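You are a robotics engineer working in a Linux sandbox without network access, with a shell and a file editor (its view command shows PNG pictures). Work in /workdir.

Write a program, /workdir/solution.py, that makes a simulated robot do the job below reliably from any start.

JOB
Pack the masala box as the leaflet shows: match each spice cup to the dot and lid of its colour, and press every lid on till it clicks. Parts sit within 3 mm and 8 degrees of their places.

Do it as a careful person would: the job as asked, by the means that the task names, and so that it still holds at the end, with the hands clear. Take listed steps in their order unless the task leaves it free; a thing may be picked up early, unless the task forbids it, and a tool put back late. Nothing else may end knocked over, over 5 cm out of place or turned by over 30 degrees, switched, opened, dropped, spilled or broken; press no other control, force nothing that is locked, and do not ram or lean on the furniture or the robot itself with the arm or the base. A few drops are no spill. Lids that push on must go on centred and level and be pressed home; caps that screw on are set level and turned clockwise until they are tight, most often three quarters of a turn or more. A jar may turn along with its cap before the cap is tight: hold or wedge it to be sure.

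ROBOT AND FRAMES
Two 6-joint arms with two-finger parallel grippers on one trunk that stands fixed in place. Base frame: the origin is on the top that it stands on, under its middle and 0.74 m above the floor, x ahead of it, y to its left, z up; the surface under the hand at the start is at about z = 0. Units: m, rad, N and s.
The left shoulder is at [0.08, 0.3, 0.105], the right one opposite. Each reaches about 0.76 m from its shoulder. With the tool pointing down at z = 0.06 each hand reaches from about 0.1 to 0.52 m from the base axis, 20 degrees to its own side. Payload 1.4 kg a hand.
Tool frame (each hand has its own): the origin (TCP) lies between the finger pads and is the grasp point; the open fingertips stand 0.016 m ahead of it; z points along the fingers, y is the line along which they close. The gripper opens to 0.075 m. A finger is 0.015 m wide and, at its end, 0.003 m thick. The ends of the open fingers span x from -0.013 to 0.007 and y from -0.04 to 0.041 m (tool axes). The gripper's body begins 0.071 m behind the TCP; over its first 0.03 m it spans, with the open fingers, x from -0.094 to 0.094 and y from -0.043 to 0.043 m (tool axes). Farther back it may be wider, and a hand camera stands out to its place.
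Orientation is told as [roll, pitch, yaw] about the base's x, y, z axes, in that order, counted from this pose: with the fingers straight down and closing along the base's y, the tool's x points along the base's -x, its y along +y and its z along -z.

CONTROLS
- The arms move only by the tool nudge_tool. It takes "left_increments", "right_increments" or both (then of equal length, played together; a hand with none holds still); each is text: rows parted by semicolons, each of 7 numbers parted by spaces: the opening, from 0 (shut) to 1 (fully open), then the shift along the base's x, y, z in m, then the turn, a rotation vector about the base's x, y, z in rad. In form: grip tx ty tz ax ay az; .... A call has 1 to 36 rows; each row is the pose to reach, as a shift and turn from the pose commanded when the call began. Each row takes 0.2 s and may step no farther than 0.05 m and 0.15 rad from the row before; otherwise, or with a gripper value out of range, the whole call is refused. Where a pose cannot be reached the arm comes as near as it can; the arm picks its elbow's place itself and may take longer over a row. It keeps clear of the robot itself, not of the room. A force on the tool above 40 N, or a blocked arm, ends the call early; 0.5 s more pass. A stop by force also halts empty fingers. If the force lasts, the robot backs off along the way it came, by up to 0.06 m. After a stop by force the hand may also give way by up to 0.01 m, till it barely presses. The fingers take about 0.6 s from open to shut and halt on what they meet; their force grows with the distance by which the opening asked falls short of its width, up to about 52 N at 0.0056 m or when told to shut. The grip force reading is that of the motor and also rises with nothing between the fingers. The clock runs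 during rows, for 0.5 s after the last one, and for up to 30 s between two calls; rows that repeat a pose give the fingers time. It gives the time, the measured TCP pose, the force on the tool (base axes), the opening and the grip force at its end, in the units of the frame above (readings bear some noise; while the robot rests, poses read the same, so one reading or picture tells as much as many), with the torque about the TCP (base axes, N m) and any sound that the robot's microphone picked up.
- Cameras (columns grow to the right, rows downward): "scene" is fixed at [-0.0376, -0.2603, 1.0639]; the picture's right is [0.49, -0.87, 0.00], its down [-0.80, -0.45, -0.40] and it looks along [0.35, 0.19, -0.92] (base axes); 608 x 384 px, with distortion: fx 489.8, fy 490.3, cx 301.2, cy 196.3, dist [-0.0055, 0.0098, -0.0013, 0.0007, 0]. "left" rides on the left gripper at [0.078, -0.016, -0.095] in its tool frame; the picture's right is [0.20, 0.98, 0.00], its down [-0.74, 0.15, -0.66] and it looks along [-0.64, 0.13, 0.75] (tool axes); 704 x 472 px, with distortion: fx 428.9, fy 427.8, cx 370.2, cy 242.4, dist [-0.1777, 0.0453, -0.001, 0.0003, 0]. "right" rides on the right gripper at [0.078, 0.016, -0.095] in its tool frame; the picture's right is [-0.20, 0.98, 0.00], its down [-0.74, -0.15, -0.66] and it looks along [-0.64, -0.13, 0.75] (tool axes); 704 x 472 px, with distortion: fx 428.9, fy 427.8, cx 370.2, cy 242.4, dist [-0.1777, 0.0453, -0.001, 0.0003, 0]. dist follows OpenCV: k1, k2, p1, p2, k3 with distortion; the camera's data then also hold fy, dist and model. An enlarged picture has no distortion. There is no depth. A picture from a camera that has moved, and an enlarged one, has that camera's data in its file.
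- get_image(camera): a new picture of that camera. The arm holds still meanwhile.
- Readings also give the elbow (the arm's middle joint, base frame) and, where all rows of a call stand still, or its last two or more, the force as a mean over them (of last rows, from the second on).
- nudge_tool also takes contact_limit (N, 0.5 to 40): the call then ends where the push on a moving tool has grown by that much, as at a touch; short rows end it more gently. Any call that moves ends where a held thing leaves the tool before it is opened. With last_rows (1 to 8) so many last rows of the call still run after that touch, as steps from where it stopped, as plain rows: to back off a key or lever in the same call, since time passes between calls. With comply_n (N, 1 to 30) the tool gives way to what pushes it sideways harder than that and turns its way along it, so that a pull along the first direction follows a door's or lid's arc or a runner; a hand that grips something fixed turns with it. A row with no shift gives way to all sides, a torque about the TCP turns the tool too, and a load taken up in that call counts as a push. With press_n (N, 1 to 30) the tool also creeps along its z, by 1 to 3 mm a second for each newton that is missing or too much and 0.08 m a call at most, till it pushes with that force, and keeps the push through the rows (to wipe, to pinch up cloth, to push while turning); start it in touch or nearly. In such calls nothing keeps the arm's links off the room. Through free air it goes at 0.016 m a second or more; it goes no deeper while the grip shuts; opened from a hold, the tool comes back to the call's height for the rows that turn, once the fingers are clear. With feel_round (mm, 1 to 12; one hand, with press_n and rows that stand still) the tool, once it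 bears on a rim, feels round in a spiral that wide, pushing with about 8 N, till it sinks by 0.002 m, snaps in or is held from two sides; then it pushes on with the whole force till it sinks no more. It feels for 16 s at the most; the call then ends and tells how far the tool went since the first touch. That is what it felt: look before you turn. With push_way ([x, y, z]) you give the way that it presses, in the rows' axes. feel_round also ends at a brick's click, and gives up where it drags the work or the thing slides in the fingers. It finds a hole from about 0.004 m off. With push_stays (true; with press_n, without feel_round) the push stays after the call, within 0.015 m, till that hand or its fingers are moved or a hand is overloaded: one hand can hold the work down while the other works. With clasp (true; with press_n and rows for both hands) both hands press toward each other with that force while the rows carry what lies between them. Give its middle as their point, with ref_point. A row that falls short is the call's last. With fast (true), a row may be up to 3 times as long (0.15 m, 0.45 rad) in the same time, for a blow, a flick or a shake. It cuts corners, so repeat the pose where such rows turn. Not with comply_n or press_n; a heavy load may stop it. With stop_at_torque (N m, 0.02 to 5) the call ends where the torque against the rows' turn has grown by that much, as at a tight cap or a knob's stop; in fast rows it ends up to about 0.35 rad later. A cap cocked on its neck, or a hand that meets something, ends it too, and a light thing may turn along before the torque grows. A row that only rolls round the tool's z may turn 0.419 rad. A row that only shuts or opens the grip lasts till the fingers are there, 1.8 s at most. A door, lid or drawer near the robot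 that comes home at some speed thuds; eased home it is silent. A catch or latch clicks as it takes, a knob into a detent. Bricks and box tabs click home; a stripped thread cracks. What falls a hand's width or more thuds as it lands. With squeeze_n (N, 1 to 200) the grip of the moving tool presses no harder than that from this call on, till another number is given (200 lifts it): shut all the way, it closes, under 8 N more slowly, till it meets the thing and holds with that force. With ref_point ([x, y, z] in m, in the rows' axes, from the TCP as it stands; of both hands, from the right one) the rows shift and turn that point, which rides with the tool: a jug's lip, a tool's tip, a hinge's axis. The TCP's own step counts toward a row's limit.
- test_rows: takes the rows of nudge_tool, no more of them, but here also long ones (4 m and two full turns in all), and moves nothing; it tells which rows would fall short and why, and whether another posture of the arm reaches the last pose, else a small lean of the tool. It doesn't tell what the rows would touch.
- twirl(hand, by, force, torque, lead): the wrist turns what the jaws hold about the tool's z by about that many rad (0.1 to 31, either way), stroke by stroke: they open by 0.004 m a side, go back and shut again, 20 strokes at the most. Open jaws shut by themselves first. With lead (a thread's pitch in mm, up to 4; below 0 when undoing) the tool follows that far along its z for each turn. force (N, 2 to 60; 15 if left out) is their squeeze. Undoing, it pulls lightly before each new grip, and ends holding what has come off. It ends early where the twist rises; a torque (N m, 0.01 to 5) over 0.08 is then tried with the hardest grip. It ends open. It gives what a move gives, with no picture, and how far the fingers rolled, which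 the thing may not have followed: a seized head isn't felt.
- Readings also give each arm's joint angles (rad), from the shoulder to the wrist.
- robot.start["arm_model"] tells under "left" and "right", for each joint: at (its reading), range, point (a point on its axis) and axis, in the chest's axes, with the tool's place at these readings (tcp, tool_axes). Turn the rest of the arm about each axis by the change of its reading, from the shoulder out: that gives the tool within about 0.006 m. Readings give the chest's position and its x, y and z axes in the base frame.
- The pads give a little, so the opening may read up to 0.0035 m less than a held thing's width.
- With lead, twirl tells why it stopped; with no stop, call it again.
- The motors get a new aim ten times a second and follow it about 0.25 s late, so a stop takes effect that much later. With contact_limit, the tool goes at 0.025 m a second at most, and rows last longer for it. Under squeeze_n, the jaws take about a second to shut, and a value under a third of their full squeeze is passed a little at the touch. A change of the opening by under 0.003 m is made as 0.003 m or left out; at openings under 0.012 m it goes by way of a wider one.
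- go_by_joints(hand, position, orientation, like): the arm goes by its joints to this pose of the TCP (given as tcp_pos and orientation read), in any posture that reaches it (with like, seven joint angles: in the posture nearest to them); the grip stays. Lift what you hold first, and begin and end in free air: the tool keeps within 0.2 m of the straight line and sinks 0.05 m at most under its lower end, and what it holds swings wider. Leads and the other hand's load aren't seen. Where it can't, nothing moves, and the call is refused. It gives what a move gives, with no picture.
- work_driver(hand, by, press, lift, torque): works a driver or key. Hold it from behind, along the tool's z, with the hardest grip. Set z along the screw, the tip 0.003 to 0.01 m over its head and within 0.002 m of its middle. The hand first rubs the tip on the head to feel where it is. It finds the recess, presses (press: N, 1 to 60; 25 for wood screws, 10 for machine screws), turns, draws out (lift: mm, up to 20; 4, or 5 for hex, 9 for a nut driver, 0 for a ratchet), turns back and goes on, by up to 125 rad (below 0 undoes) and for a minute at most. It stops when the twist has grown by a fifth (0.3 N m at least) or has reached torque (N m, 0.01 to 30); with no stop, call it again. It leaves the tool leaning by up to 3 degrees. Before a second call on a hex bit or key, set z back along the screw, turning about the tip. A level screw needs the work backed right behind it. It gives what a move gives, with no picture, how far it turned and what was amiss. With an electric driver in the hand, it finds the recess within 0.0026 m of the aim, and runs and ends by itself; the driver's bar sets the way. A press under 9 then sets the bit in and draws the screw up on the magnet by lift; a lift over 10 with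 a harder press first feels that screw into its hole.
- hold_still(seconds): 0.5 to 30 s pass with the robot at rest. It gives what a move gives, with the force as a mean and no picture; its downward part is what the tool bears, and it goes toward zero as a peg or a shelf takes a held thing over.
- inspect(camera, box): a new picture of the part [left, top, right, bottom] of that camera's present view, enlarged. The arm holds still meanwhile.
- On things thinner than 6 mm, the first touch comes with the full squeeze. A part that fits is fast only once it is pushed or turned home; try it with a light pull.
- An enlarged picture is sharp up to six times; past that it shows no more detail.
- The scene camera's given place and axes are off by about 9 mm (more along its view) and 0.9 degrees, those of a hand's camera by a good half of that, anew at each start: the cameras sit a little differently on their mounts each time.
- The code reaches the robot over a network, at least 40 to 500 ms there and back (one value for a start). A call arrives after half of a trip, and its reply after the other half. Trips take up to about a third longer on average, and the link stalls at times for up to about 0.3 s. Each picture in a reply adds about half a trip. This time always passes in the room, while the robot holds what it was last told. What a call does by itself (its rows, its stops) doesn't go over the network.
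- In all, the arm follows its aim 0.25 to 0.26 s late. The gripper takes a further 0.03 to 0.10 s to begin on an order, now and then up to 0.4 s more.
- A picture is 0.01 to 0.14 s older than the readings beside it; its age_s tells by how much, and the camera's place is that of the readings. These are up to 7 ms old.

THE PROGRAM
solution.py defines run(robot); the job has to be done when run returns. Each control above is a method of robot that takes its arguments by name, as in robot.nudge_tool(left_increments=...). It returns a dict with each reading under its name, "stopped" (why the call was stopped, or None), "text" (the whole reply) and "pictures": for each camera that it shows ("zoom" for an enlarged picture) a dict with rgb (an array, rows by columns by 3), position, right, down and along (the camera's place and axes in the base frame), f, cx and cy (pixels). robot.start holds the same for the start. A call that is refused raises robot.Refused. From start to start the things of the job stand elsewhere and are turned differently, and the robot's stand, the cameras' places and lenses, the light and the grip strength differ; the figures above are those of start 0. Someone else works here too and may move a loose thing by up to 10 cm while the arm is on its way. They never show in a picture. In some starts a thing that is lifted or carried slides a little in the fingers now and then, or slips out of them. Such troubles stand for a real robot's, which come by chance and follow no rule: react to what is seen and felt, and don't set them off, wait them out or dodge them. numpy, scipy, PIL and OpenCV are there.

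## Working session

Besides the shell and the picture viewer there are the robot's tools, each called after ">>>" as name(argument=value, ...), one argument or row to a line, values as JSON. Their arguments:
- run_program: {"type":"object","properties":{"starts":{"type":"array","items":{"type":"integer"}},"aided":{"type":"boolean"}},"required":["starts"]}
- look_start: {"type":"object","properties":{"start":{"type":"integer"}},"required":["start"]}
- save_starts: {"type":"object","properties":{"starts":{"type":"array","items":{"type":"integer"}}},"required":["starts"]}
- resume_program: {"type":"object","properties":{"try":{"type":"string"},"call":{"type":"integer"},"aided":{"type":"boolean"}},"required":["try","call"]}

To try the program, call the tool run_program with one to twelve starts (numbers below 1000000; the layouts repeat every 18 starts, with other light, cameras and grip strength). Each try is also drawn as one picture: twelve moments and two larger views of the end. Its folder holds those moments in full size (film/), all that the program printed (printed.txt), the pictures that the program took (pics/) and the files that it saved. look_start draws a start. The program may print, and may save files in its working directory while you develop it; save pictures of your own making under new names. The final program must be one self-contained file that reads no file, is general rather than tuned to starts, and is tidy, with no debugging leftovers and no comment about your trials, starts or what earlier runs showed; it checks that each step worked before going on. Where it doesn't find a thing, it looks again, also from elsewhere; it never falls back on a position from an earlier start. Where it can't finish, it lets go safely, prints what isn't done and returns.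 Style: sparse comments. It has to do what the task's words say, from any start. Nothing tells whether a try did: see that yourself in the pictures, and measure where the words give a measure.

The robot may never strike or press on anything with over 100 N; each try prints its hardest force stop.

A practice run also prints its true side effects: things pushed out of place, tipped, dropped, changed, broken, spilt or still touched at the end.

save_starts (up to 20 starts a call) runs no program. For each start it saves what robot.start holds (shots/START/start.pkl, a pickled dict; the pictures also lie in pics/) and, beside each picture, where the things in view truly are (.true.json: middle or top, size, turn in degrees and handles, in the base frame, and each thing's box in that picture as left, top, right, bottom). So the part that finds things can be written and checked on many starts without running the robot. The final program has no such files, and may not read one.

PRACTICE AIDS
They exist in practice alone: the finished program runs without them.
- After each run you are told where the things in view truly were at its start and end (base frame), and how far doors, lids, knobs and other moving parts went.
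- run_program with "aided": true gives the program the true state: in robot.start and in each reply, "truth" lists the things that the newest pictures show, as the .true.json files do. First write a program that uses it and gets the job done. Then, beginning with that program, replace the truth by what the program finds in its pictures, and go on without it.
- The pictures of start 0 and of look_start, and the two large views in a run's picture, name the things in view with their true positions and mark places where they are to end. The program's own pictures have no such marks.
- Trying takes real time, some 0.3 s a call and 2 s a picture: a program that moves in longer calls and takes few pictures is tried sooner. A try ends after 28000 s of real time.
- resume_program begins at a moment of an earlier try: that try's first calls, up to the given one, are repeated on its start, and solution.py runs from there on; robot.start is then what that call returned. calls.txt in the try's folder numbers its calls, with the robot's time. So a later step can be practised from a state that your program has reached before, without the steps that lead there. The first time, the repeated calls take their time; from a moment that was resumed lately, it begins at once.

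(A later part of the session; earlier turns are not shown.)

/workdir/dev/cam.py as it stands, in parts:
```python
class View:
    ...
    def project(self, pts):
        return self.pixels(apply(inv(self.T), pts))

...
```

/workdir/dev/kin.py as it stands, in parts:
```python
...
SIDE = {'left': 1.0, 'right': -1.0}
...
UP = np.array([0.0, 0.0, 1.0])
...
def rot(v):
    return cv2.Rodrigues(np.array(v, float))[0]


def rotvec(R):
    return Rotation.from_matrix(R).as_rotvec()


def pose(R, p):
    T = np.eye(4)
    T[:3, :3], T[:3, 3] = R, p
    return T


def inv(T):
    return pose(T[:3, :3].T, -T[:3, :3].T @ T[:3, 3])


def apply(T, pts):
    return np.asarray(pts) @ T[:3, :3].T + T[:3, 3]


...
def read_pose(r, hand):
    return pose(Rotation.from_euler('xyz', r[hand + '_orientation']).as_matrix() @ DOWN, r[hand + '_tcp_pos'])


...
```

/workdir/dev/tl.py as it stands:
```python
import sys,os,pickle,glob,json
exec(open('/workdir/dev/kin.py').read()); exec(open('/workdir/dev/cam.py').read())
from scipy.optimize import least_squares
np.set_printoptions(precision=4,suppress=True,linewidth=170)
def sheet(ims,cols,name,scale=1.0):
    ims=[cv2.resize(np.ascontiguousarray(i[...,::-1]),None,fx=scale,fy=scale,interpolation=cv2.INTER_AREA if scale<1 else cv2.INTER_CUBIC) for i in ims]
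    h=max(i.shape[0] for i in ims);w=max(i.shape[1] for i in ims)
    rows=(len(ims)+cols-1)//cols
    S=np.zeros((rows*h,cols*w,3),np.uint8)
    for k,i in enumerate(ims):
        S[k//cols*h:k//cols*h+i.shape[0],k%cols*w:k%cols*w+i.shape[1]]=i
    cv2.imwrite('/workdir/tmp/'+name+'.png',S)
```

View /workdir/tmp/m.png

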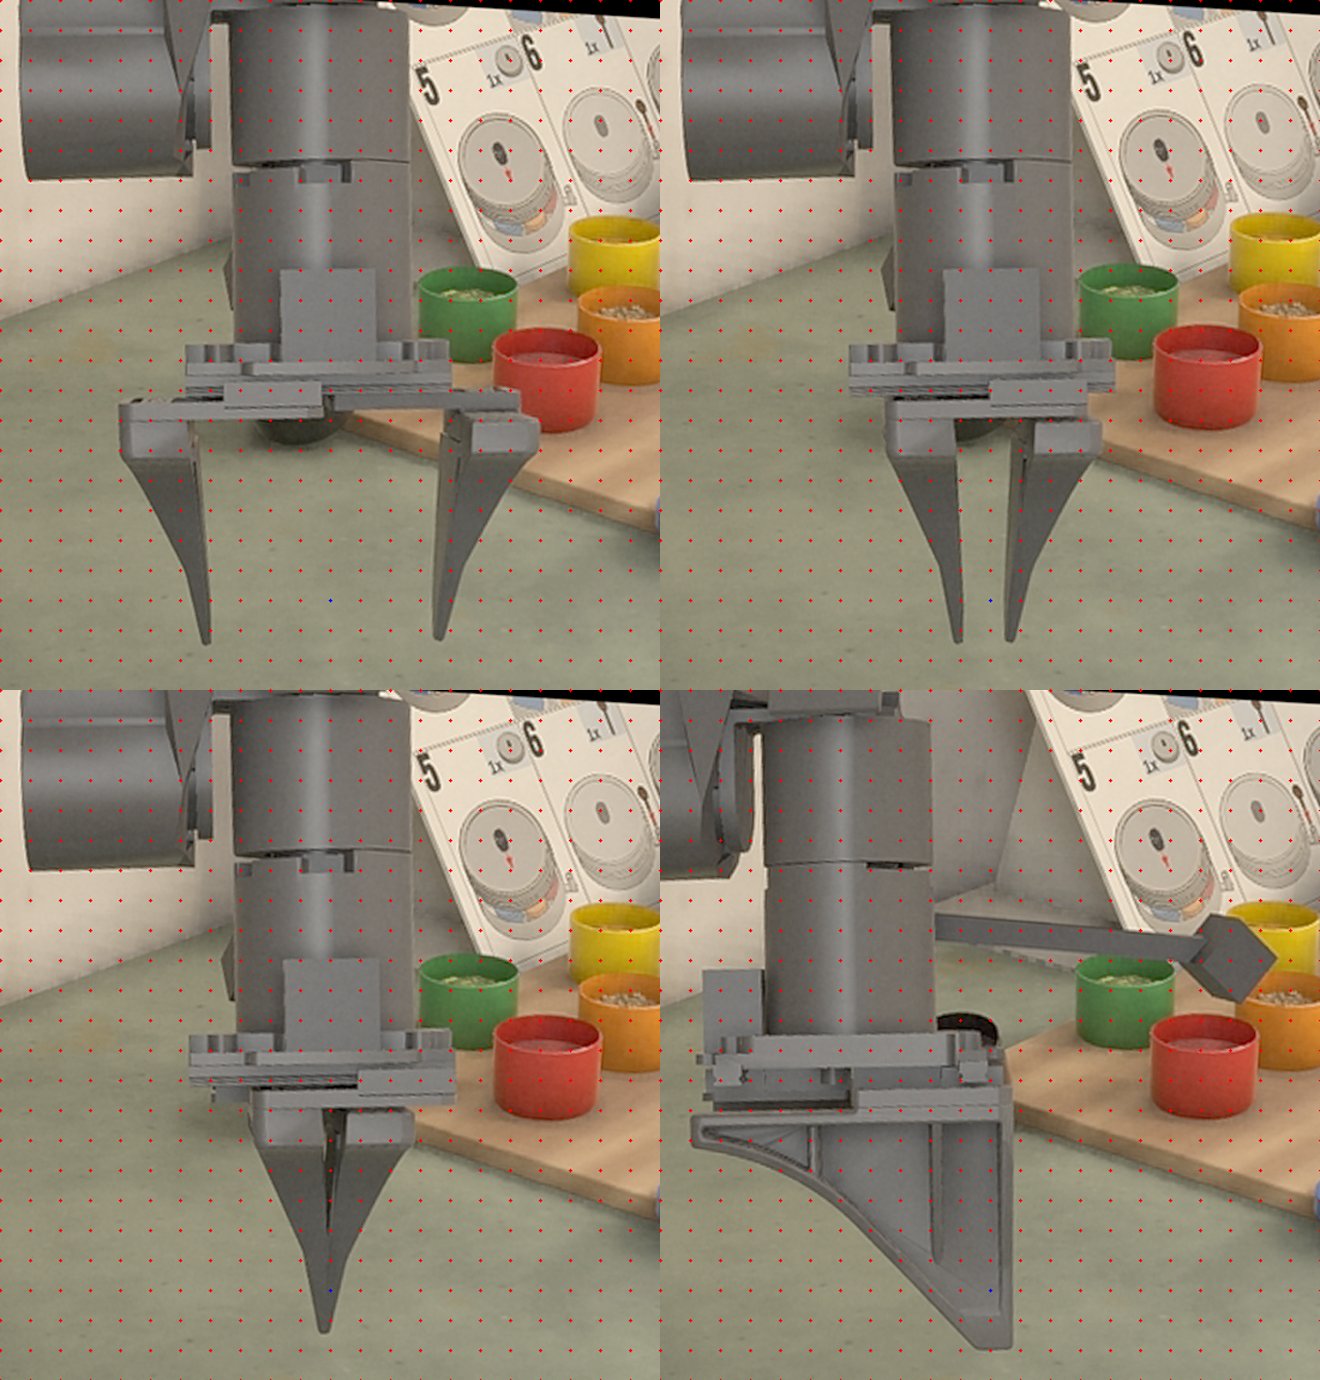

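```bash
cd /workdir
cat > dev/a3.py <<'E'
exec(open('/workdir/dev/tl.py').read())
X={h:[] for h in SIDE}
for i in range(18):
    s=pickle.load(open(f'/workdir/shots/{i}/start.pkl','rb'))
    for h in SIDE:
        x=inv(read_pose(s,h))@View(s['pictures'][h]).T; X[h].append(np.r_[x[:3,3],rotvec(x[:3,:3])])
for h in SIDE: print(h,np.mean(X[h],0).round(5),np.std(X[h],0).round(5))
L=pickle.load(open('/workdir/runs/004_start9/log.pkl','rb'))
for h in SIDE:
    x=[inv(read_pose(l['r'],h))@View(l['pic']).T for l in L if l['hand']==h]
    x=np.array([np.r_[a[:3,3],rotvec(a[:3,:3])] for a in x]); print(x.mean(0),x.std(0))
ims=[]
for i in range(18):
    s=pickle.load(open(f'/workdir/shots/{i}/start.pkl','rb'))
    ims.append(s['pictures']['right']['rgb'][110:350,150:620])
sheet(ims[:12],3,'m',1)
E
python3 dev/a3.py
```

```text
left [ 0.0776 -0.0162 -0.0937 -0.5992 -0.4877  1.3036] [0.001  0.0003 0.0011 0.0009 0.0011 0.0009]
right [ 0.0779  0.0163 -0.095  -0.5148 -0.6326  1.69  ] [0.0011 0.0013 0.0008 0.0012 0.0015 0.0011]
[ 0.0779 -0.0162 -0.094  -0.5988 -0.49    1.3036] [0.0002 0.0002 0.0002 0.0014 0.0012 0.0008]
[ 0.0779  0.0172 -0.0953 -0.5133 -0.6326  1.6904] [0.0009 0.0006 0.0004 0.001  0.0021 0.0013]
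```

View /workdir/tmp/m.png

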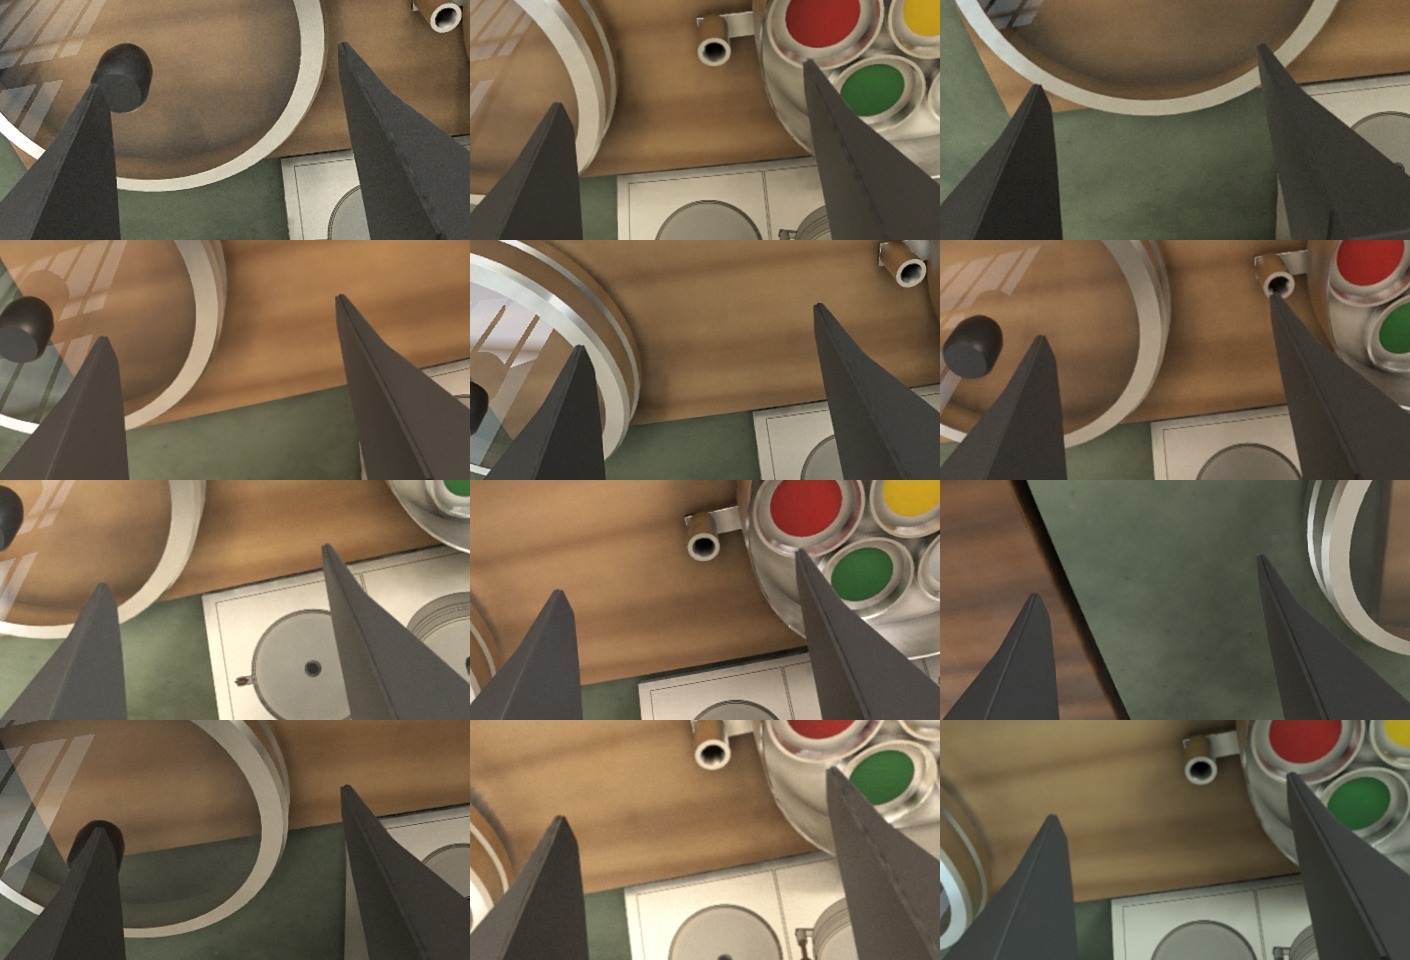

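```bash
cd /workdir; cat > dev/fit0.py <<'E'
def features(rgb):
    g = np.log(cv2.GaussianBlur(rgb.astype(np.float32), (0, 0), 0.7) + 20)
    return np.dstack([g.mean(2), 1.3 * (g[..., 0] - g[..., 1]), 1.3 * (g[..., 1] - g[..., 2])])

def sample(img, px):
    px = px.astype(np.float32)
    return cv2.remap(img, px[..., 0], px[..., 1], cv2.INTER_LINEAR, borderMode=cv2.BORDER_REPLICATE)

def find_edges(img, px, normal, sigma):
    step = 0.5 if sigma < 2 else 1.0
    s = np.arange(-np.ceil(2.5 * sigma) - 2, np.ceil(2.5 * sigma) + 2.01, step)
    line = px[:, None] + normal[:, None] * s[:, None]
    side = 1.5 * normal[:, None, ::-1] * [1, -1]
    prof = (sample(img, line) + sample(img, line + side) + sample(img, line - side)) / 3
    k = int(round(1 / step))
    e = np.linalg.norm(prof[:, 2 * k:] - prof[:, :-2 * k], axis=-1)
    s = s[k + 1:-k - 1]
    a, b, c = e[:, :-2], e[:, 1:-1], e[:, 2:]
    gain = b / (b + 0.12) * (b >= a) * (b > c)
    i = np.argmax(gain * np.exp(-0.5 * (s / sigma) ** 2), 1)
    n = np.arange(len(px))
    shift = 0.5 * (a - c)[n, i] / np.minimum((a - 2 * b + c)[n, i], -1e-6)
    return s[i] + step * np.clip(shift, -1, 1), gain[n, i]
E
cat > dev/a4.py <<'E'
exec(open('/workdir/dev/tl.py').read()); exec(open('/workdir/dev/fit0.py').read())
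X0={'left':pose(rot([-0.5992,-0.4877,1.3036]),[0.078,-0.016,-0.095]),'right':pose(rot([-0.5148,-0.6326,1.69]),[0.078,0.016,-0.095])}
ZF=np.array([0.0155,0.008,0,-0.006,-0.012,-0.022,-0.032]); 
ZB=np.array([0.0155,0.012,0.006,0,-0.012,-0.022])
g0=np.r_[[0.003,0.005,0.007,0.008,0.010,0.014,0.019],[-0.005,-0.009,-0.015,-0.021,-0.033,-0.044],0,0,0.0]
def model(g,w):
    P=[]
    for s in (1,-1):
        f=np.c_[np.full(7,0.007),s*(w/2+g[13]+g[:7]),ZF]
        b=np.c_[g[7:13],s*(w/2+g[13]+g[14]*(0.016-ZB)),ZB]
        line=np.vstack([f[::-1],[[0.007,s*(w/2+g[13]+0.002),0.016]],b])
        for a,c in zip(line[:-1],line[1:]):
            for u in (0.17,0.5,0.83): P.append([a+u*(c-a),a+(u+0.01)*(c-a)])
    return np.array(P)
V=[]
for i in range(18):
    s=pickle.load(open(f'/workdir/shots/{i}/start.pkl','rb'))
    for h in SIDE:
        v=View(s['pictures'][h]); v.T=X0[h]; V.append([v,features(v.rgb),h,0.075,i])
def proj(v,P,t): return v.project(P+t)
ts=[]
for v,F,h,w,i in V:
    P=model(g0,w); best=None
    G=np.linalg.norm(np.dstack([cv2.Sobel(F,-1,1,0),cv2.Sobel(F,-1,0,1)]),axis=2)/4; G=cv2.GaussianBlur(G/(G+0.2),(0,0),1.5)
    g=np.stack(np.meshgrid(*[np.arange(-0.012,0.0121,0.001)]*3),-1).reshape(-1,1,3)
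    sc=sample(G,v.project(P[None,:,0]+g)).mean(1)
    ts.append(g[sc.argmax(),0])
ts=np.array(ts); x=np.r_[g0,np.c_[ts,0*ts].ravel()]
def pts(x,k):
    t=x[16+6*k:22+6*k]; return V[k][0].project(model(x[:16],V[k][3])@rot(t[3:]).T+t[:3])
for sig in [4,3,2,1.5,1.5]:
    obs=[]
    for k in range(len(V)):
        p=pts(x,k); d=p[:,1]-p[:,0]; n=d[:,::-1]*[1,-1]; n/=np.linalg.norm(n,axis=1)[:,None]
        s,w=find_edges(V[k][1],p[:,0],n,sig); obs.append((p[:,0]+n*s[:,None],n,w))
    def res(x):
        t=x[16:].reshape(-1,6)
        return np.concatenate([((pts(x,k)[:,0]-o[0])*o[1]).sum(1)*o[2] for k,o in enumerate(obs)]+[(x[:16]-g0)*np.r_[[100]*14,5,100],t[:,3:].ravel()*50])
    from scipy.sparse import lil_matrix
    m=len(obs[0][0]); sp=lil_matrix((len(res(x)),len(x)),dtype=int); sp[:,:16]=1
    for k in range(len(V)): sp[k*m:(k+1)*m,16+6*k:22+6*k]=1; sp[len(V)*m+16+3*k:len(V)*m+19+3*k,16+6*k:22+6*k]=1
    s=least_squares(res,x,loss='cauchy',f_scale=sig/3,x_scale=0.001,jac_sparsity=sp,max_nfev=15); x=s.x
    print(sig,np.median(abs(s.fun)),x[:16]*1e3)
t=x[16:].reshape(-1,6)
for j in (0,1): print(t[j::2].mean(0)*1e3,t[j::2].std(0)*1e3)
print((t[:,:3]*1e3).round(1).reshape(18,6))
ims=[]
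for k in [0,1,8,9,14,15]:
    im=cv2.resize(V[k][0].rgb[120:420,110:630],None,fx=2,fy=2)
    for p in pts(x,k)[:,0]: cv2.circle(im,tuple(np.round((p-[110,120])*2+0.5).astype(int)),2,(0,255,255),-1)
    ims.append(im)
sheet(ims[:4],2,'m',0.75)
E
time python3 dev/a4.py
```

```text
4 0.4319549472017016 [  3.626    4.736    6.2825   7.2416   9.3003  13.479   17.8285  -5.3053 -10.3748 -15.6916 -19.9771 -30.3268 -43.3745   0.1867   0.5745   0.    ]
3 0.32118486463059054 [  3.2574   4.5627   6.0607   7.0779   9.06    13.3028  17.5569  -5.5965 -10.8654 -16.1698 -20.173  -29.0395 -42.8839   0.213    0.8852   0.    ]
2 0.2658931245163485 [  3.1594   4.4616   5.9463   6.9117   8.8811  13.1619  17.403   -5.8828 -11.0263 -16.2231 -20.4032 -28.5703 -42.6201   0.2179   1.0252   0.    ]
1.5 0.24131998222480097 [  3.0808   4.3736   5.8781   6.8349   8.7775  13.0636  17.2973  -6.1201 -11.0457 -16.2118 -20.5425 -28.377  -42.4796   0.2127   1.1187   0.    ]
1.5 0.2284758136334477 [  3.0017   4.2905   5.8022   6.7523   8.6613  12.9389  17.1852  -6.3702 -11.0026 -16.1495 -20.6119 -28.2254 -42.3053   0.2055   1.2215   0.    ]
[ 0.173  -0.2996 -2.8476  0.0291  0.0107 -0.0111] [6.1238 3.4423 5.4008 0.0912 0.0322 0.0392]
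[-1.9214 -1.442  -2.1296 -0.0019 -0.0056  0.003 ] [5.4929 3.0452 5.567  0.0925 0.0323 0.0333]
[[ -1.2  -1.9   1.1   4.3  -0.4  -2.3]
 [  2.2  -0.1  -8.    1.4  -2.9  -7.3]
 [  8.9  -5.4  -9.9  -2.5  -4.8   9. ]
 [ -7.1  -0.3   4.3  -2.3  -0.4   0.9]
 [-12.    0.3   2.4  -4.5   1.8  -2. ]
 [ 10.2   0.9  -6.4  -3.   -1.7   3.3]
 [  4.3  -4.9  -5.6  -8.3  -4.2   5. ]
 [  1.1  -1.3  -0.8  -2.8  -5.   -5.6]
 [-10.    5.5   4.2  -9.8  -6.7   2.6]
 [  7.1  -1.7  -7.2  -2.2  -0.1  -5.9]
 [ -5.5   4.5   4.    7.9   2.9 -13. ]
 [ -5.1   2.9  -3.4  -2.1   3.    1.1]
 [ -1.6  -5.6  -1.9  -0.1  -0.   -0.4]
 [  6.6  -0.3  -9.7  -3.7   1.   -4.5]
 [  1.1  -1.   -7.9  -3.    0.6  -2.5]
 [ -1.2  -4.1   7.1  -3.8  -7.5  -0.4]
 [  3.6   0.3  -9.   11.5  -0.1 -13.4]
 [  1.8   6.7  -4.6 -11.7  -1.6  -2.8]]
real	0m27.069s
user	0m26.443s
sys	0m0.922s
```

View /workdir/tmp/m.png

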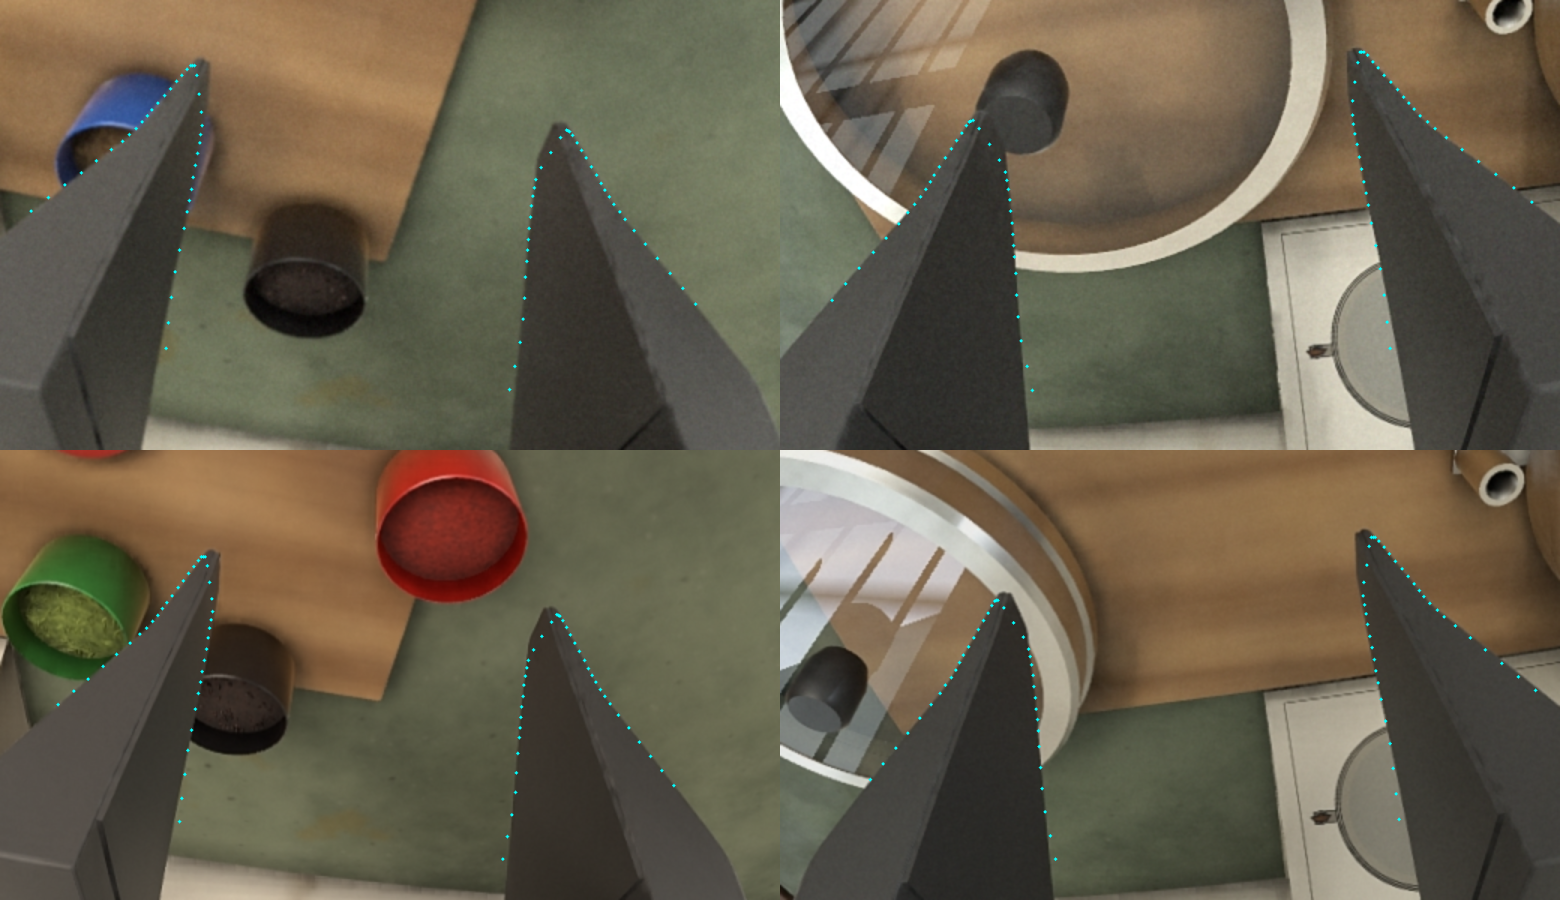

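```bash
cd /workdir; python3 - <<'E'
s=open('dev/a4.py').read()
s=s.replace("ZB=np.array([0.0155,0.012,0.006,0,-0.012,-0.022])","ZB=np.array([0.016,0.013,0.006,0,-0.012,-0.022])")
s=s.replace("[-0.005,-0.009,-0.015,-0.021,-0.033,-0.044],0,0,0.0]","[-0.006,-0.009,-0.016,-0.022,-0.033,-0.044],-0.0008,0.03,0.0]")
s=s.replace("line=np.vstack([f[::-1],[[0.007,s*(w/2+g[13]+0.002),0.016]],b])","line=np.vstack([f[::-1],[[0.007,s*(w/2+g[13]+0.002),0.016]],[[0.007,s*(w/2+g[13]),0.016]],b])")
s=s.replace("exec(open('/workdir/dev/fit0.py').read())","exec(open('/workdir/dev/fit0.py').read().replace('b + 0.12','b + 0.5'))")
s=s.replace("np.r_[[100]*14,5,100]","np.r_[[100]*14,2,100]").replace("[4,3,2,1.5,1.5]","[4,4,3,3,2,1.5,1.5]").replace("max_nfev=15","max_nfev=25")
s=s.replace("print((t[:,:3]*1e3).round(1).reshape(18,6))","print((t[:,:3]*1e3).round(1).reshape(18,6)[[8,9,12]])")
s=s.replace("rgb[120:420,110:630],None,fx=2,fy=2)","rgb[140:300,190:560],None,fx=4,fy=4,interpolation=cv2.INTER_CUBIC)").replace("(p-[110,120])*2+0.5","(p-[190,140])*4+1.5").replace("sheet(ims[:4],2,'m',0.75)","sheet(ims[2:4],1,'m',0.8)")
open('dev/a4.py','w').write(s)
E
python3 dev/a4.py
```

```text
4 0.197716177023669 [  2.4998   4.1535   5.9126   6.6954   8.4822  12.5863  16.769   -6.066   -9.0265 -16.0652 -21.0183 -29.7224 -40.0595  -0.8966  31.0509   0.    ]
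4 0.13373111573652563 [  2.6262   4.0055   5.6087   6.543    8.1574  12.3944  16.625   -5.2141  -7.7999 -15.0756 -20.4035 -29.396  -38.3029  -1.1288  31.4542   0.    ]
3 0.11106031643995545 [  2.6874   4.0823   5.5827   6.5395   8.1222  12.4103  16.6225  -4.567   -7.261  -14.541  -19.9157 -29.1043 -37.6352  -1.2322  31.6287   0.    ]
3 0.09896952365845388 [  2.7408   4.127    5.622    6.5834   8.1392  12.4232  16.6629  -4.1519  -6.9743 -14.2517 -19.6574 -28.9085 -37.2448  -1.2899  31.7944   0.    ]
2 0.09193701948497801 [  2.7701   4.1338   5.6214   6.6012   8.162   12.4609  16.6676  -3.8578  -6.7942 -14.0991 -19.4989 -28.8203 -37.0199  -1.3192  31.8761   0.    ]
1.5 0.09754675164458815 [  2.789    4.1369   5.623    6.5948   8.1664  12.4672  16.6706  -3.6461  -6.6989 -13.9762 -19.3882 -28.7762 -36.912   -1.3345  31.9498   0.    ]
1.5 0.09634541036544239 [  2.7965   4.149    5.6234   6.6079   8.1713  12.4827  16.6838  -3.5187  -6.6481 -13.9131 -19.3376 -28.7352 -36.8354  -1.3466  32.0183   0.    ]
[ 2.5145 -0.8054 -4.3316  0.0565  0.0311 -0.0418] [5.9192 3.3375 5.1909 0.3786 0.0989 0.2648]
[-0.5422 -0.4681 -2.0445  0.0463 -0.0231 -0.0268] [4.5734 3.4585 5.8877 0.3816 0.1036 0.2744]
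[[-7.2  4.8  2.  -6.8 -5.9  0.1]
 [ 9.  -2.1 -7.6  0.1  0.4 -6.8]
 [ 1.1 -6.  -4.5  2.6  0.7 -3.6]]
```

View /workdir/tmp/m.png

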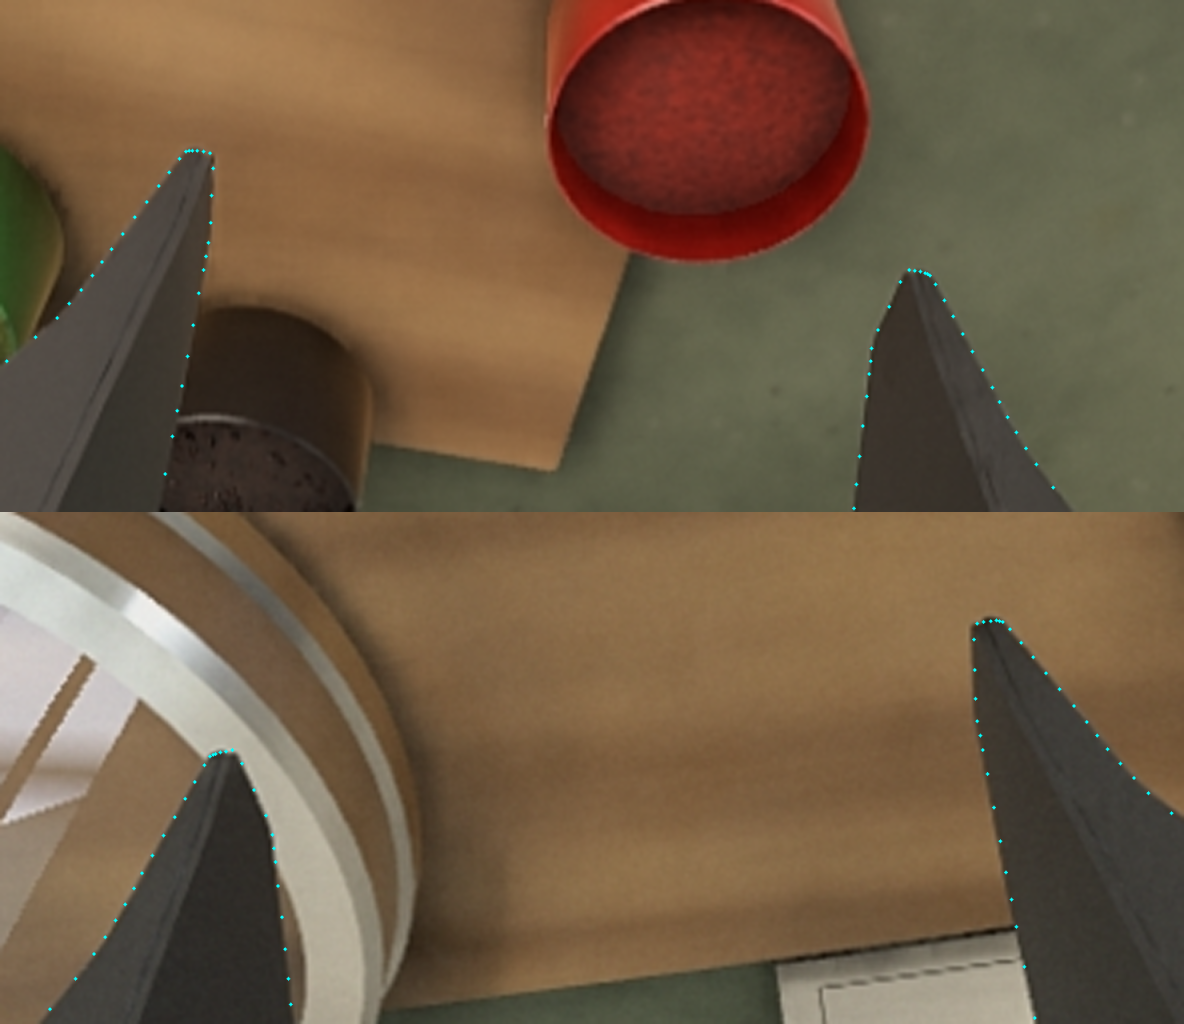

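```bash
cd /workdir; python3 - <<'E'
s=open('dev/a4.py').read()
s=s.replace("def proj(v,P,t)","""for l in pickle.load(open('/workdir/runs/006_start12/log.pkl','rb')):
    if l['hand']=='left' and l['r']['left_width']>0.005:
        v=View(l['pic']); v.T=X0['left']; V.append([v,features(v.rgb),'left',0.075 if l['r']['left_width']>0.07 else l['r']['left_width'],12])
def proj(v,P,t)""")
s=s.replace("t=x[16+6*k:22+6*k]; return","j=k if k<36 else 24; t=x[16+6*j:22+6*j]; return")
s=s.replace("[[0.003,0.005,0.007,0.008,0.010,0.014,0.019],[-0.006,-0.009,-0.016,-0.022,-0.033,-0.044],-0.0008,0.03,0.0]","[[0.0028,0.0042,0.0057,0.0067,0.0083,0.0127,0.017],[-0.0035,-0.0066,-0.014,-0.0194,-0.0288,-0.037],-0.0003,0.032,0.0]")
s=s.replace("    for k in range(len(V)): sp[k*m","    sp[36*m:len(V)*m,16+6*24:22+6*24]=1\n    for k in range(len(V)): sp[k*m")
s=s.replace("t=x[16:].reshape(-1,6)\nfor j","t=x[16:].reshape(-1,6)[:36]\nfor j").replace("[0,1,8,9,14,15]","[0,1,37,40]").replace("max_nfev=25","max_nfev=60")
open('dev/a4.py','w').write(s)
E
python3 dev/a4.py
```

```text
4 0.11142512437990809 [  2.9123   4.2641   5.7432   6.7352   8.1187  12.3676  16.6342  -3.6061  -6.9191 -14.1645 -19.6788 -29.0618 -37.0921  -0.2486  32.055    0.    ]
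4 0.09560779362870221 [  2.8888   4.2543   5.7223   6.7319   8.0826  12.3362  16.5993  -3.6764  -7.0462 -14.2276 -19.7523 -29.1376 -37.1179  -0.2287  32.1336   0.    ]
3 0.0924014387951628 [  2.8774   4.2258   5.7094   6.7097   8.0732  12.3175  16.5839  -3.7498  -7.0797 -14.2851 -19.8067 -29.1912 -37.1608  -0.2075  32.2372   0.    ]
3 0.09241024237171089 [  2.8703   4.2319   5.7066   6.7107   8.0686  12.3164  16.5763  -3.7836  -7.0819 -14.3061 -19.8225 -29.1995 -37.1745  -0.1972  32.3211   0.    ]
2 0.08914073375688375 [  2.8738   4.213    5.6948   6.707    8.064   12.3139  16.5635  -3.7944  -7.0631 -14.3104 -19.8214 -29.2161 -37.1985  -0.19    32.392    0.    ]
1.5 0.09565127763498572 [  2.8752   4.2044   5.6847   6.697    8.0602  12.3078  16.546   -3.7924  -7.0426 -14.2938 -19.8004 -29.2021 -37.2311  -0.1839  32.4625   0.    ]
1.5 0.093809530584729 [  2.8757   4.2104   5.6868   6.7002   8.0622  12.3091  16.5458  -3.7806  -7.0292 -14.2864 -19.7985 -29.203  -37.2491  -0.1759  32.557    0.    ]
[ 0.3358 -0.3199 -0.924   0.0783  0.0372 -0.005 ] [6.1048 3.4383 5.363  0.3449 0.1005 0.3466]
[-1.9878 -1.2881  0.0766  0.0377 -0.0394 -0.0195] [5.2229 3.0865 5.2306 0.3551 0.093  0.2788]
[[-9.7  5.5  5.6 -9.3 -6.6  3.7]
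 [ 7.  -1.7 -4.3 -2.2 -0.1 -3.4]
 [-1.1 -5.6 -1.5  0.4  0.2 -0.1]]
```

```bash
cd /workdir
cat > dev/fit1.py <<'E'
def hidden(pts, eye, solids, grow=0.0):
    """Which points are out of the eye's sight; a solid is (origin, axis, radius, bottom, top, hollow)."""
    if not len(solids):
        return np.zeros(len(pts), bool)
    S = np.asarray(solids)
    rel, d = pts[:, None] - S[:, :3], eye - pts
    pz, dz = (rel * S[:, 3:6]).sum(-1), d @ S[:, 3:6].T + 1e-12
    a = np.maximum((d * d).sum(-1)[:, None] - dz ** 2, 1e-12)
    b = (rel * d[:, None]).sum(-1) - pz * dz
    disc = b * b - a * ((rel * rel).sum(-1) - pz ** 2 - (S[:, 6] + grow) ** 2)
    root = np.sqrt(np.maximum(disc, 0))
    t0, t1 = (-b - root) / a, (-b + root) / a
    u0, u1 = (S[:, 7] - grow - pz) / dz, (S[:, 8] + grow - pz) / dz
    lo, hi = np.maximum(np.minimum(u0, u1), 0), np.minimum(np.maximum(u0, u1), 1)
    wall = ((t0 > lo) & (t0 < hi)) | ((t1 > lo) & (t1 < hi))
    return ((disc > 0) & np.where(S[:, 9] > 0, wall, np.maximum(t0, lo) < np.minimum(t1, hi))).any(1)

def outline(circles,sides,solids,T,eye,n=60):
    e=apply(inv(T),eye); P=[];D=[]
    a=np.arange(n)*2*np.pi/n
    for r,z,*c in circles:
        c=c or (0,0)
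        P.append(np.c_[c[0]+r*np.cos(a),c[1]+r*np.sin(a),np.full(n,z)]); D.append(np.c_[-np.sin(a),np.cos(a),0*a])
    for r,z0,z1 in sides:
        for s in (1,-1):
            b=np.arctan2(e[1],e[0])+s*np.arccos(min(1,r/np.hypot(*e[:2])))
            z=np.linspace(z0,z1,10)[1:-1]; P.append(np.c_[0*z+r*np.cos(b),0*z+r*np.sin(b),z]); D.append(np.tile(UP,(8,1)))
    P=np.vstack(P);D=np.vstack(D)
    ok=~hidden(P,e,[[0,0,0,0,0,1,*s,0][:10] for s in solids],-0.0002)
    return P[ok],D[ok]

def fit(v,F,model,T,sigmas,w=(3,3,3,100,100,100)):
    T0=T.copy()
    for sg in sigmas:
        P,D=outline(*model,T,v.T[:3,3]); P=apply(T,P); D=D@T[:3,:3].T
        px=v.project(P); ok=(px>3).all(1)&(px<[v.w-3,v.h-3]).all(1); P,D,px=P[ok],D[ok],px[ok]
        d=v.project(P+1e-4*D)-px; n=d[:,::-1]*[1,-1]; n/=np.linalg.norm(n,axis=1)[:,None]
        s,g=find_edges(F,px,n,sg)
        G=np.stack([((v.project(P+1e-5*e)-px)*n).sum(1)/1e-5 for e in np.eye(3)],1)
        J=np.c_[np.cross(P-T[:3,3],G),G]; x=np.zeros(6)
        for _ in range(5):
            W=g/(1+((s-J@x)/(0.5*sg))**2)
            x=np.linalg.solve(J.T@(J*W[:,None])+np.diag(np.square(w))*sg**2,J.T@(W*s))
        T=pose(rot(x[:3])@T[:3,:3],T[:3,3]+x[3:])
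    return T,np.median(abs(s)),px
E
cat > dev/a5.py <<'E'
exec(open('/workdir/dev/tl.py').read()); exec(open('/workdir/dev/fit0.py').read().replace('b + 0.12','b + 0.3')); exec(open('/workdir/dev/fit1.py').read())
L=pickle.load(open('/workdir/runs/005_start8/log.pkl','rb'))
SE=[(0,0)]+[(0.0636*np.cos(a),0.0636*np.sin(a)) for a in np.radians([30,90,150,210,270,330])]
M={'cup':(([(0.026,0),(0.026,0.036)],[(0.026,0,0.036)],[(0.026,0,0.036)]),[0.4,0.4,0.012],[28,30]),
'lid':(([(0.029,0),(0.029,0.01),(0.0058,0.026)],[(0.029,0,0.01),(0.007,0.01,0.024)],[(0.029,0,0.01),(0.007,0.01,0.024)]),[0.228,-0.029,0.012],[9,11]),
'big':(([(0.105,0.013),(0.089,0.036),(0.1,0.036)],[(0.012,0.038,0.056)],[(0.1,0,0.035)]),[0.448,-0.119,0.012],[3,5]),
'box':(([(0.02,0.0035,*c) for c in SE],[],[(0.1,0,0.04,1)]),[0.43,0.2305,0.012],[12,15,16,17,20])}
def coarse(v,F,model,T,rng=0.02,st=0.002):
    P,D=outline(*model,T,v.T[:3,3]); P=apply(T,P)
    G=np.linalg.norm(np.dstack([cv2.Sobel(F,-1,1,0),cv2.Sobel(F,-1,0,1)]),axis=2)/4; G=cv2.GaussianBlur(G/(G+0.2),(0,0),st/2*v.f[0]/0.25)
    g=np.stack(np.meshgrid(*[np.arange(-rng,rng+1e-4,st)]*3),-1).reshape(-1,1,3)
    T=T.copy(); T[:3,3]+=g[sample(G,v.project(P[None,::3]+g)).mean(1).argmax(),0]; return T
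def hough(v,F,T,rs,zs,solid):
    a=np.linspace(0,2*np.pi,120); e=apply(inv(T),v.T[:3,3])
    G=np.linalg.norm(np.dstack([cv2.Sobel(F,-1,1,0),cv2.Sobel(F,-1,0,1)]),axis=2)/4; G=G/(G+0.1); G[0]=G[-1]=0;G[:,0]=G[:,-1]=0
    H=[]
    for z in zs:
        P=np.stack([rs[:,None]*np.cos(a),rs[:,None]*np.sin(a),np.full((len(rs),120),z)],-1)
        H.append(sample(G,v.project(apply(T,P))).mean(1))
    return np.array(H)
from scipy.ndimage import maximum_filter
def peaks(H,rs,zs,n):
    m=(H==maximum_filter(H,7)); i,j=np.nonzero(m); o=np.argsort(-H[i,j])[:n]
    print('   '+'; '.join('r%.1f z%.1f %.2f'%(rs[j[k]]*1e3,zs[i[k]]*1e3,H[i[k],j[k]]) for k in o))
ims=[];PO={}
for name,(model,p,idx) in M.items():
    H=0;H2=0;H3=0
    for i in idx:
        v=View(L[i]['pic']);F=features(v.rgb); T=coarse(v,F,model,pose(np.eye(3),p))
        T,r,px=fit(v,F,model,T,[12,8,8,6,4,4,3,2,2,1.5,1.5]); PO[i]=T
        print(name,i,((T[:3,3]-p)*1e3).round(1),np.degrees(rotvec(T[:3,:3])).round(1),round(r,2))
        im=v.rgb.copy()
        for q in px: cv2.circle(im,tuple(np.round(q).astype(int)),1,(0,255,255),-1)
        ims.append(im)
        rs=np.arange(0.003,0.032,0.0001) if name in('cup','lid') else np.arange(0.08,0.108,0.0001); zs=np.arange(-0.002,0.064,0.0002)
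        H=H+hough(v,F,T,rs,zs,None)/len(idx)
        r2=np.arange(0.003,0.033,0.0001)
        if name in('box','big'): H2=H2+hough(v,F,T,r2,zs,None)/len(idx)
    peaks(H,rs,zs,9)
    if name in('box','big'): peaks(H2,r2,zs,8)
r2=np.arange(0.002,0.012,0.0001)
for dy in (-0.120,-0.121,-0.122):
    H=0
    for i in (23,25): 
        v=View(L[i]['pic']);F=features(v.rgb); T=coarse(v,F,M['box'][0],pose(np.eye(3),M['box'][1])); T,r,px=fit(v,F,M['box'][0],T,[8,6,4,4,3,2,2,1.5,1.5])
        if i==23: H=H+hough(v,F,T@pose(np.eye(3),[0,dy,0]),r2,zs,None)
    print(dy);peaks(H,r2,zs,4)
sheet(ims[:6],3,'m',0.7)
E
python3 dev/a5.py
```

```text
cup 28 [ 12.    3.9 -12.2] [-1.1 -0.6 -0.1] 0.66
cup 30 [21.   1.9 -5.3] [-0.9 -1.  -0. ] 0.83
   r26.0 z36.0 0.71; r4.2 z46.2 0.39; r26.1 z0.2 0.36; r4.3 z49.0 0.34; r6.0 z46.8 0.33; r27.0 z2.4 0.32; r22.7 z40.0 0.32; r14.4 z49.8 0.30; r12.6 z51.8 0.29
lid 9 [-1.1 18.6  3.6] [2.4 1.1 0. ] 0.55
lid 11 [ 1.2 15.  21.9] [ 2.2 -0.2 -0. ] 0.61
   r29.3 z9.6 0.49; r6.1 z17.2 0.45; r29.1 z0.2 0.44; r3.0 z19.0 0.36; r4.3 z18.0 0.33; r7.7 z14.2 0.32; r7.7 z11.8 0.30; r7.7 z12.8 0.30; r7.4 z15.8 0.30
big 3 [20.7 15.9 11. ] [ 1.1 -2.  -0. ] 0.71
big 5 [ 16.1   9.  -10.4] [ 2.5 -0.9  0. ] 0.72
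   r88.7 z36.0 0.66; r100.3 z36.0 0.59; r103.5 z32.4 0.49; r105.9 z10.8 0.44; r105.2 z32.2 0.43; r102.8 z12.0 0.38; r105.7 z-0.2 0.38; r106.2 z14.2 0.38; r106.8 z30.6 0.38
   r11.5 z63.2 0.61; r11.0 z34.6 0.57; r14.6 z59.0 0.53; r13.7 z59.8 0.53; r9.4 z32.0 0.50; r8.2 z30.2 0.49; r3.0 z32.0 0.48; r5.0 z31.0 0.47
box 12 [ 11.2  -1.9 -11.3] [-3.1  1.  -0.9] 0.4
box 15 [  8.6 -15.4  -9.5] [-3.8  0.6 -0.7] 0.37
box 16 [  0.8   6.1 -10.6] [-3.1  1.6 -0.9] 0.34
box 17 [14.7 -5.4 -7.2] [-1.9  0.8 -2.2] 0.39
box 20 [ 10.4 -19.6  -3.6] [-3.9 -0.2 -0.8] 0.41
   r100.4 z40.0 0.57; r99.5 z38.8 0.56; r82.3 z4.0 0.48; r101.1 z2.4 0.46; r80.0 z11.4 0.44; r80.7 z15.4 0.44; r84.0 z13.8 0.44; r80.0 z13.6 0.44; r85.2 z12.8 0.44
   r19.7 z3.6 0.87; r30.7 z10.6 0.81; r28.5 z10.6 0.68; r29.1 z12.0 0.68; r3.0 z28.4 0.64; r26.7 z15.0 0.62; r27.3 z14.6 0.62; r21.8 z0.2 0.62
-0.12
   r2.2 z20.4 0.81; r3.2 z26.8 0.81; r2.0 z32.4 0.79; r2.0 z24.2 0.78
-0.121
   r4.5 z28.0 0.83; r3.4 z25.8 0.82; r2.2 z19.8 0.81; r2.0 z23.6 0.80
-0.122
   r5.2 z27.8 0.87; r2.2 z23.4 0.82; r8.3 z28.0 0.82; r2.2 z19.4 0.80
```

View /workdir/tmp/m.png

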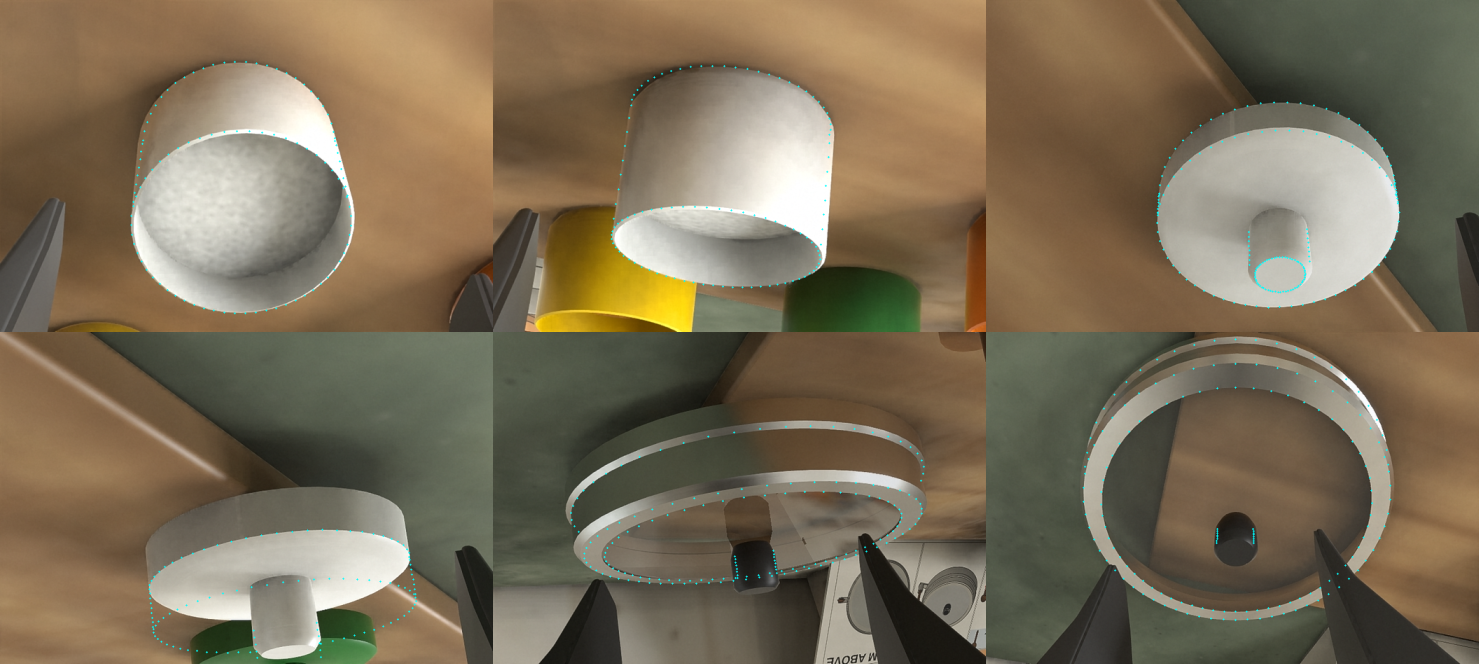

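```bash
cd /workdir
python3 - <<'E'
exec(open('/workdir/dev/tl.py').read())
B={8:(0.43,0.23),14:(0.43,-0.07),2:(0.38,-0.02),6:(0.38,-0.12),13:(0.43,-0.17),17:(0.43,-0.07),3:(0.43,-0.02),4:(0.43,-0.07),10:(0.43,-0.17)}
O={'TL':{8:(614,59),14:(222,114),2:(452,49),6:(349,70),13:(1163-912,82),17:(1247-912,52),3:(1488-912,33),4:(202,197),10:(145,110)},
'TR':{8:(793,221),14:(452,51),2:(646,164),6:(585,68),17:(1466-912,51),3:(1650-912,198),4:(333,86)},
'BL':{8:(521,207),2:(407,179),6:(363,217),13:(1247-912,262),17:(1258-912,192),3:(1406-912,166),10:(255,277)},
'BR':{8:(645,374),14:(494,207),4:(403,212)}}
for k,o in O.items():
    Vs={i:View(pickle.load(open(f'shots/{i}/start.pkl','rb'))['pictures']['scene']) for i in o}
    s=least_squares(lambda p:np.concatenate([Vs[i].project(p+[*B[i],0])-np.array(o[i])/1.5 for i in o]),[0.15,0,0.1]); print(k,s.x,abs(s.fun).mean())
E
```

```text
TL [0.2523 0.2056 0.274 ] 5.43052488191176
TR [ 0.2557 -0.2051  0.2666] 5.901022162744307
BL [0.0999 0.1954 0.0294] 4.291750334526087
BR [ 0.1096 -0.1972 -0.0081] 2.478186130935015
```

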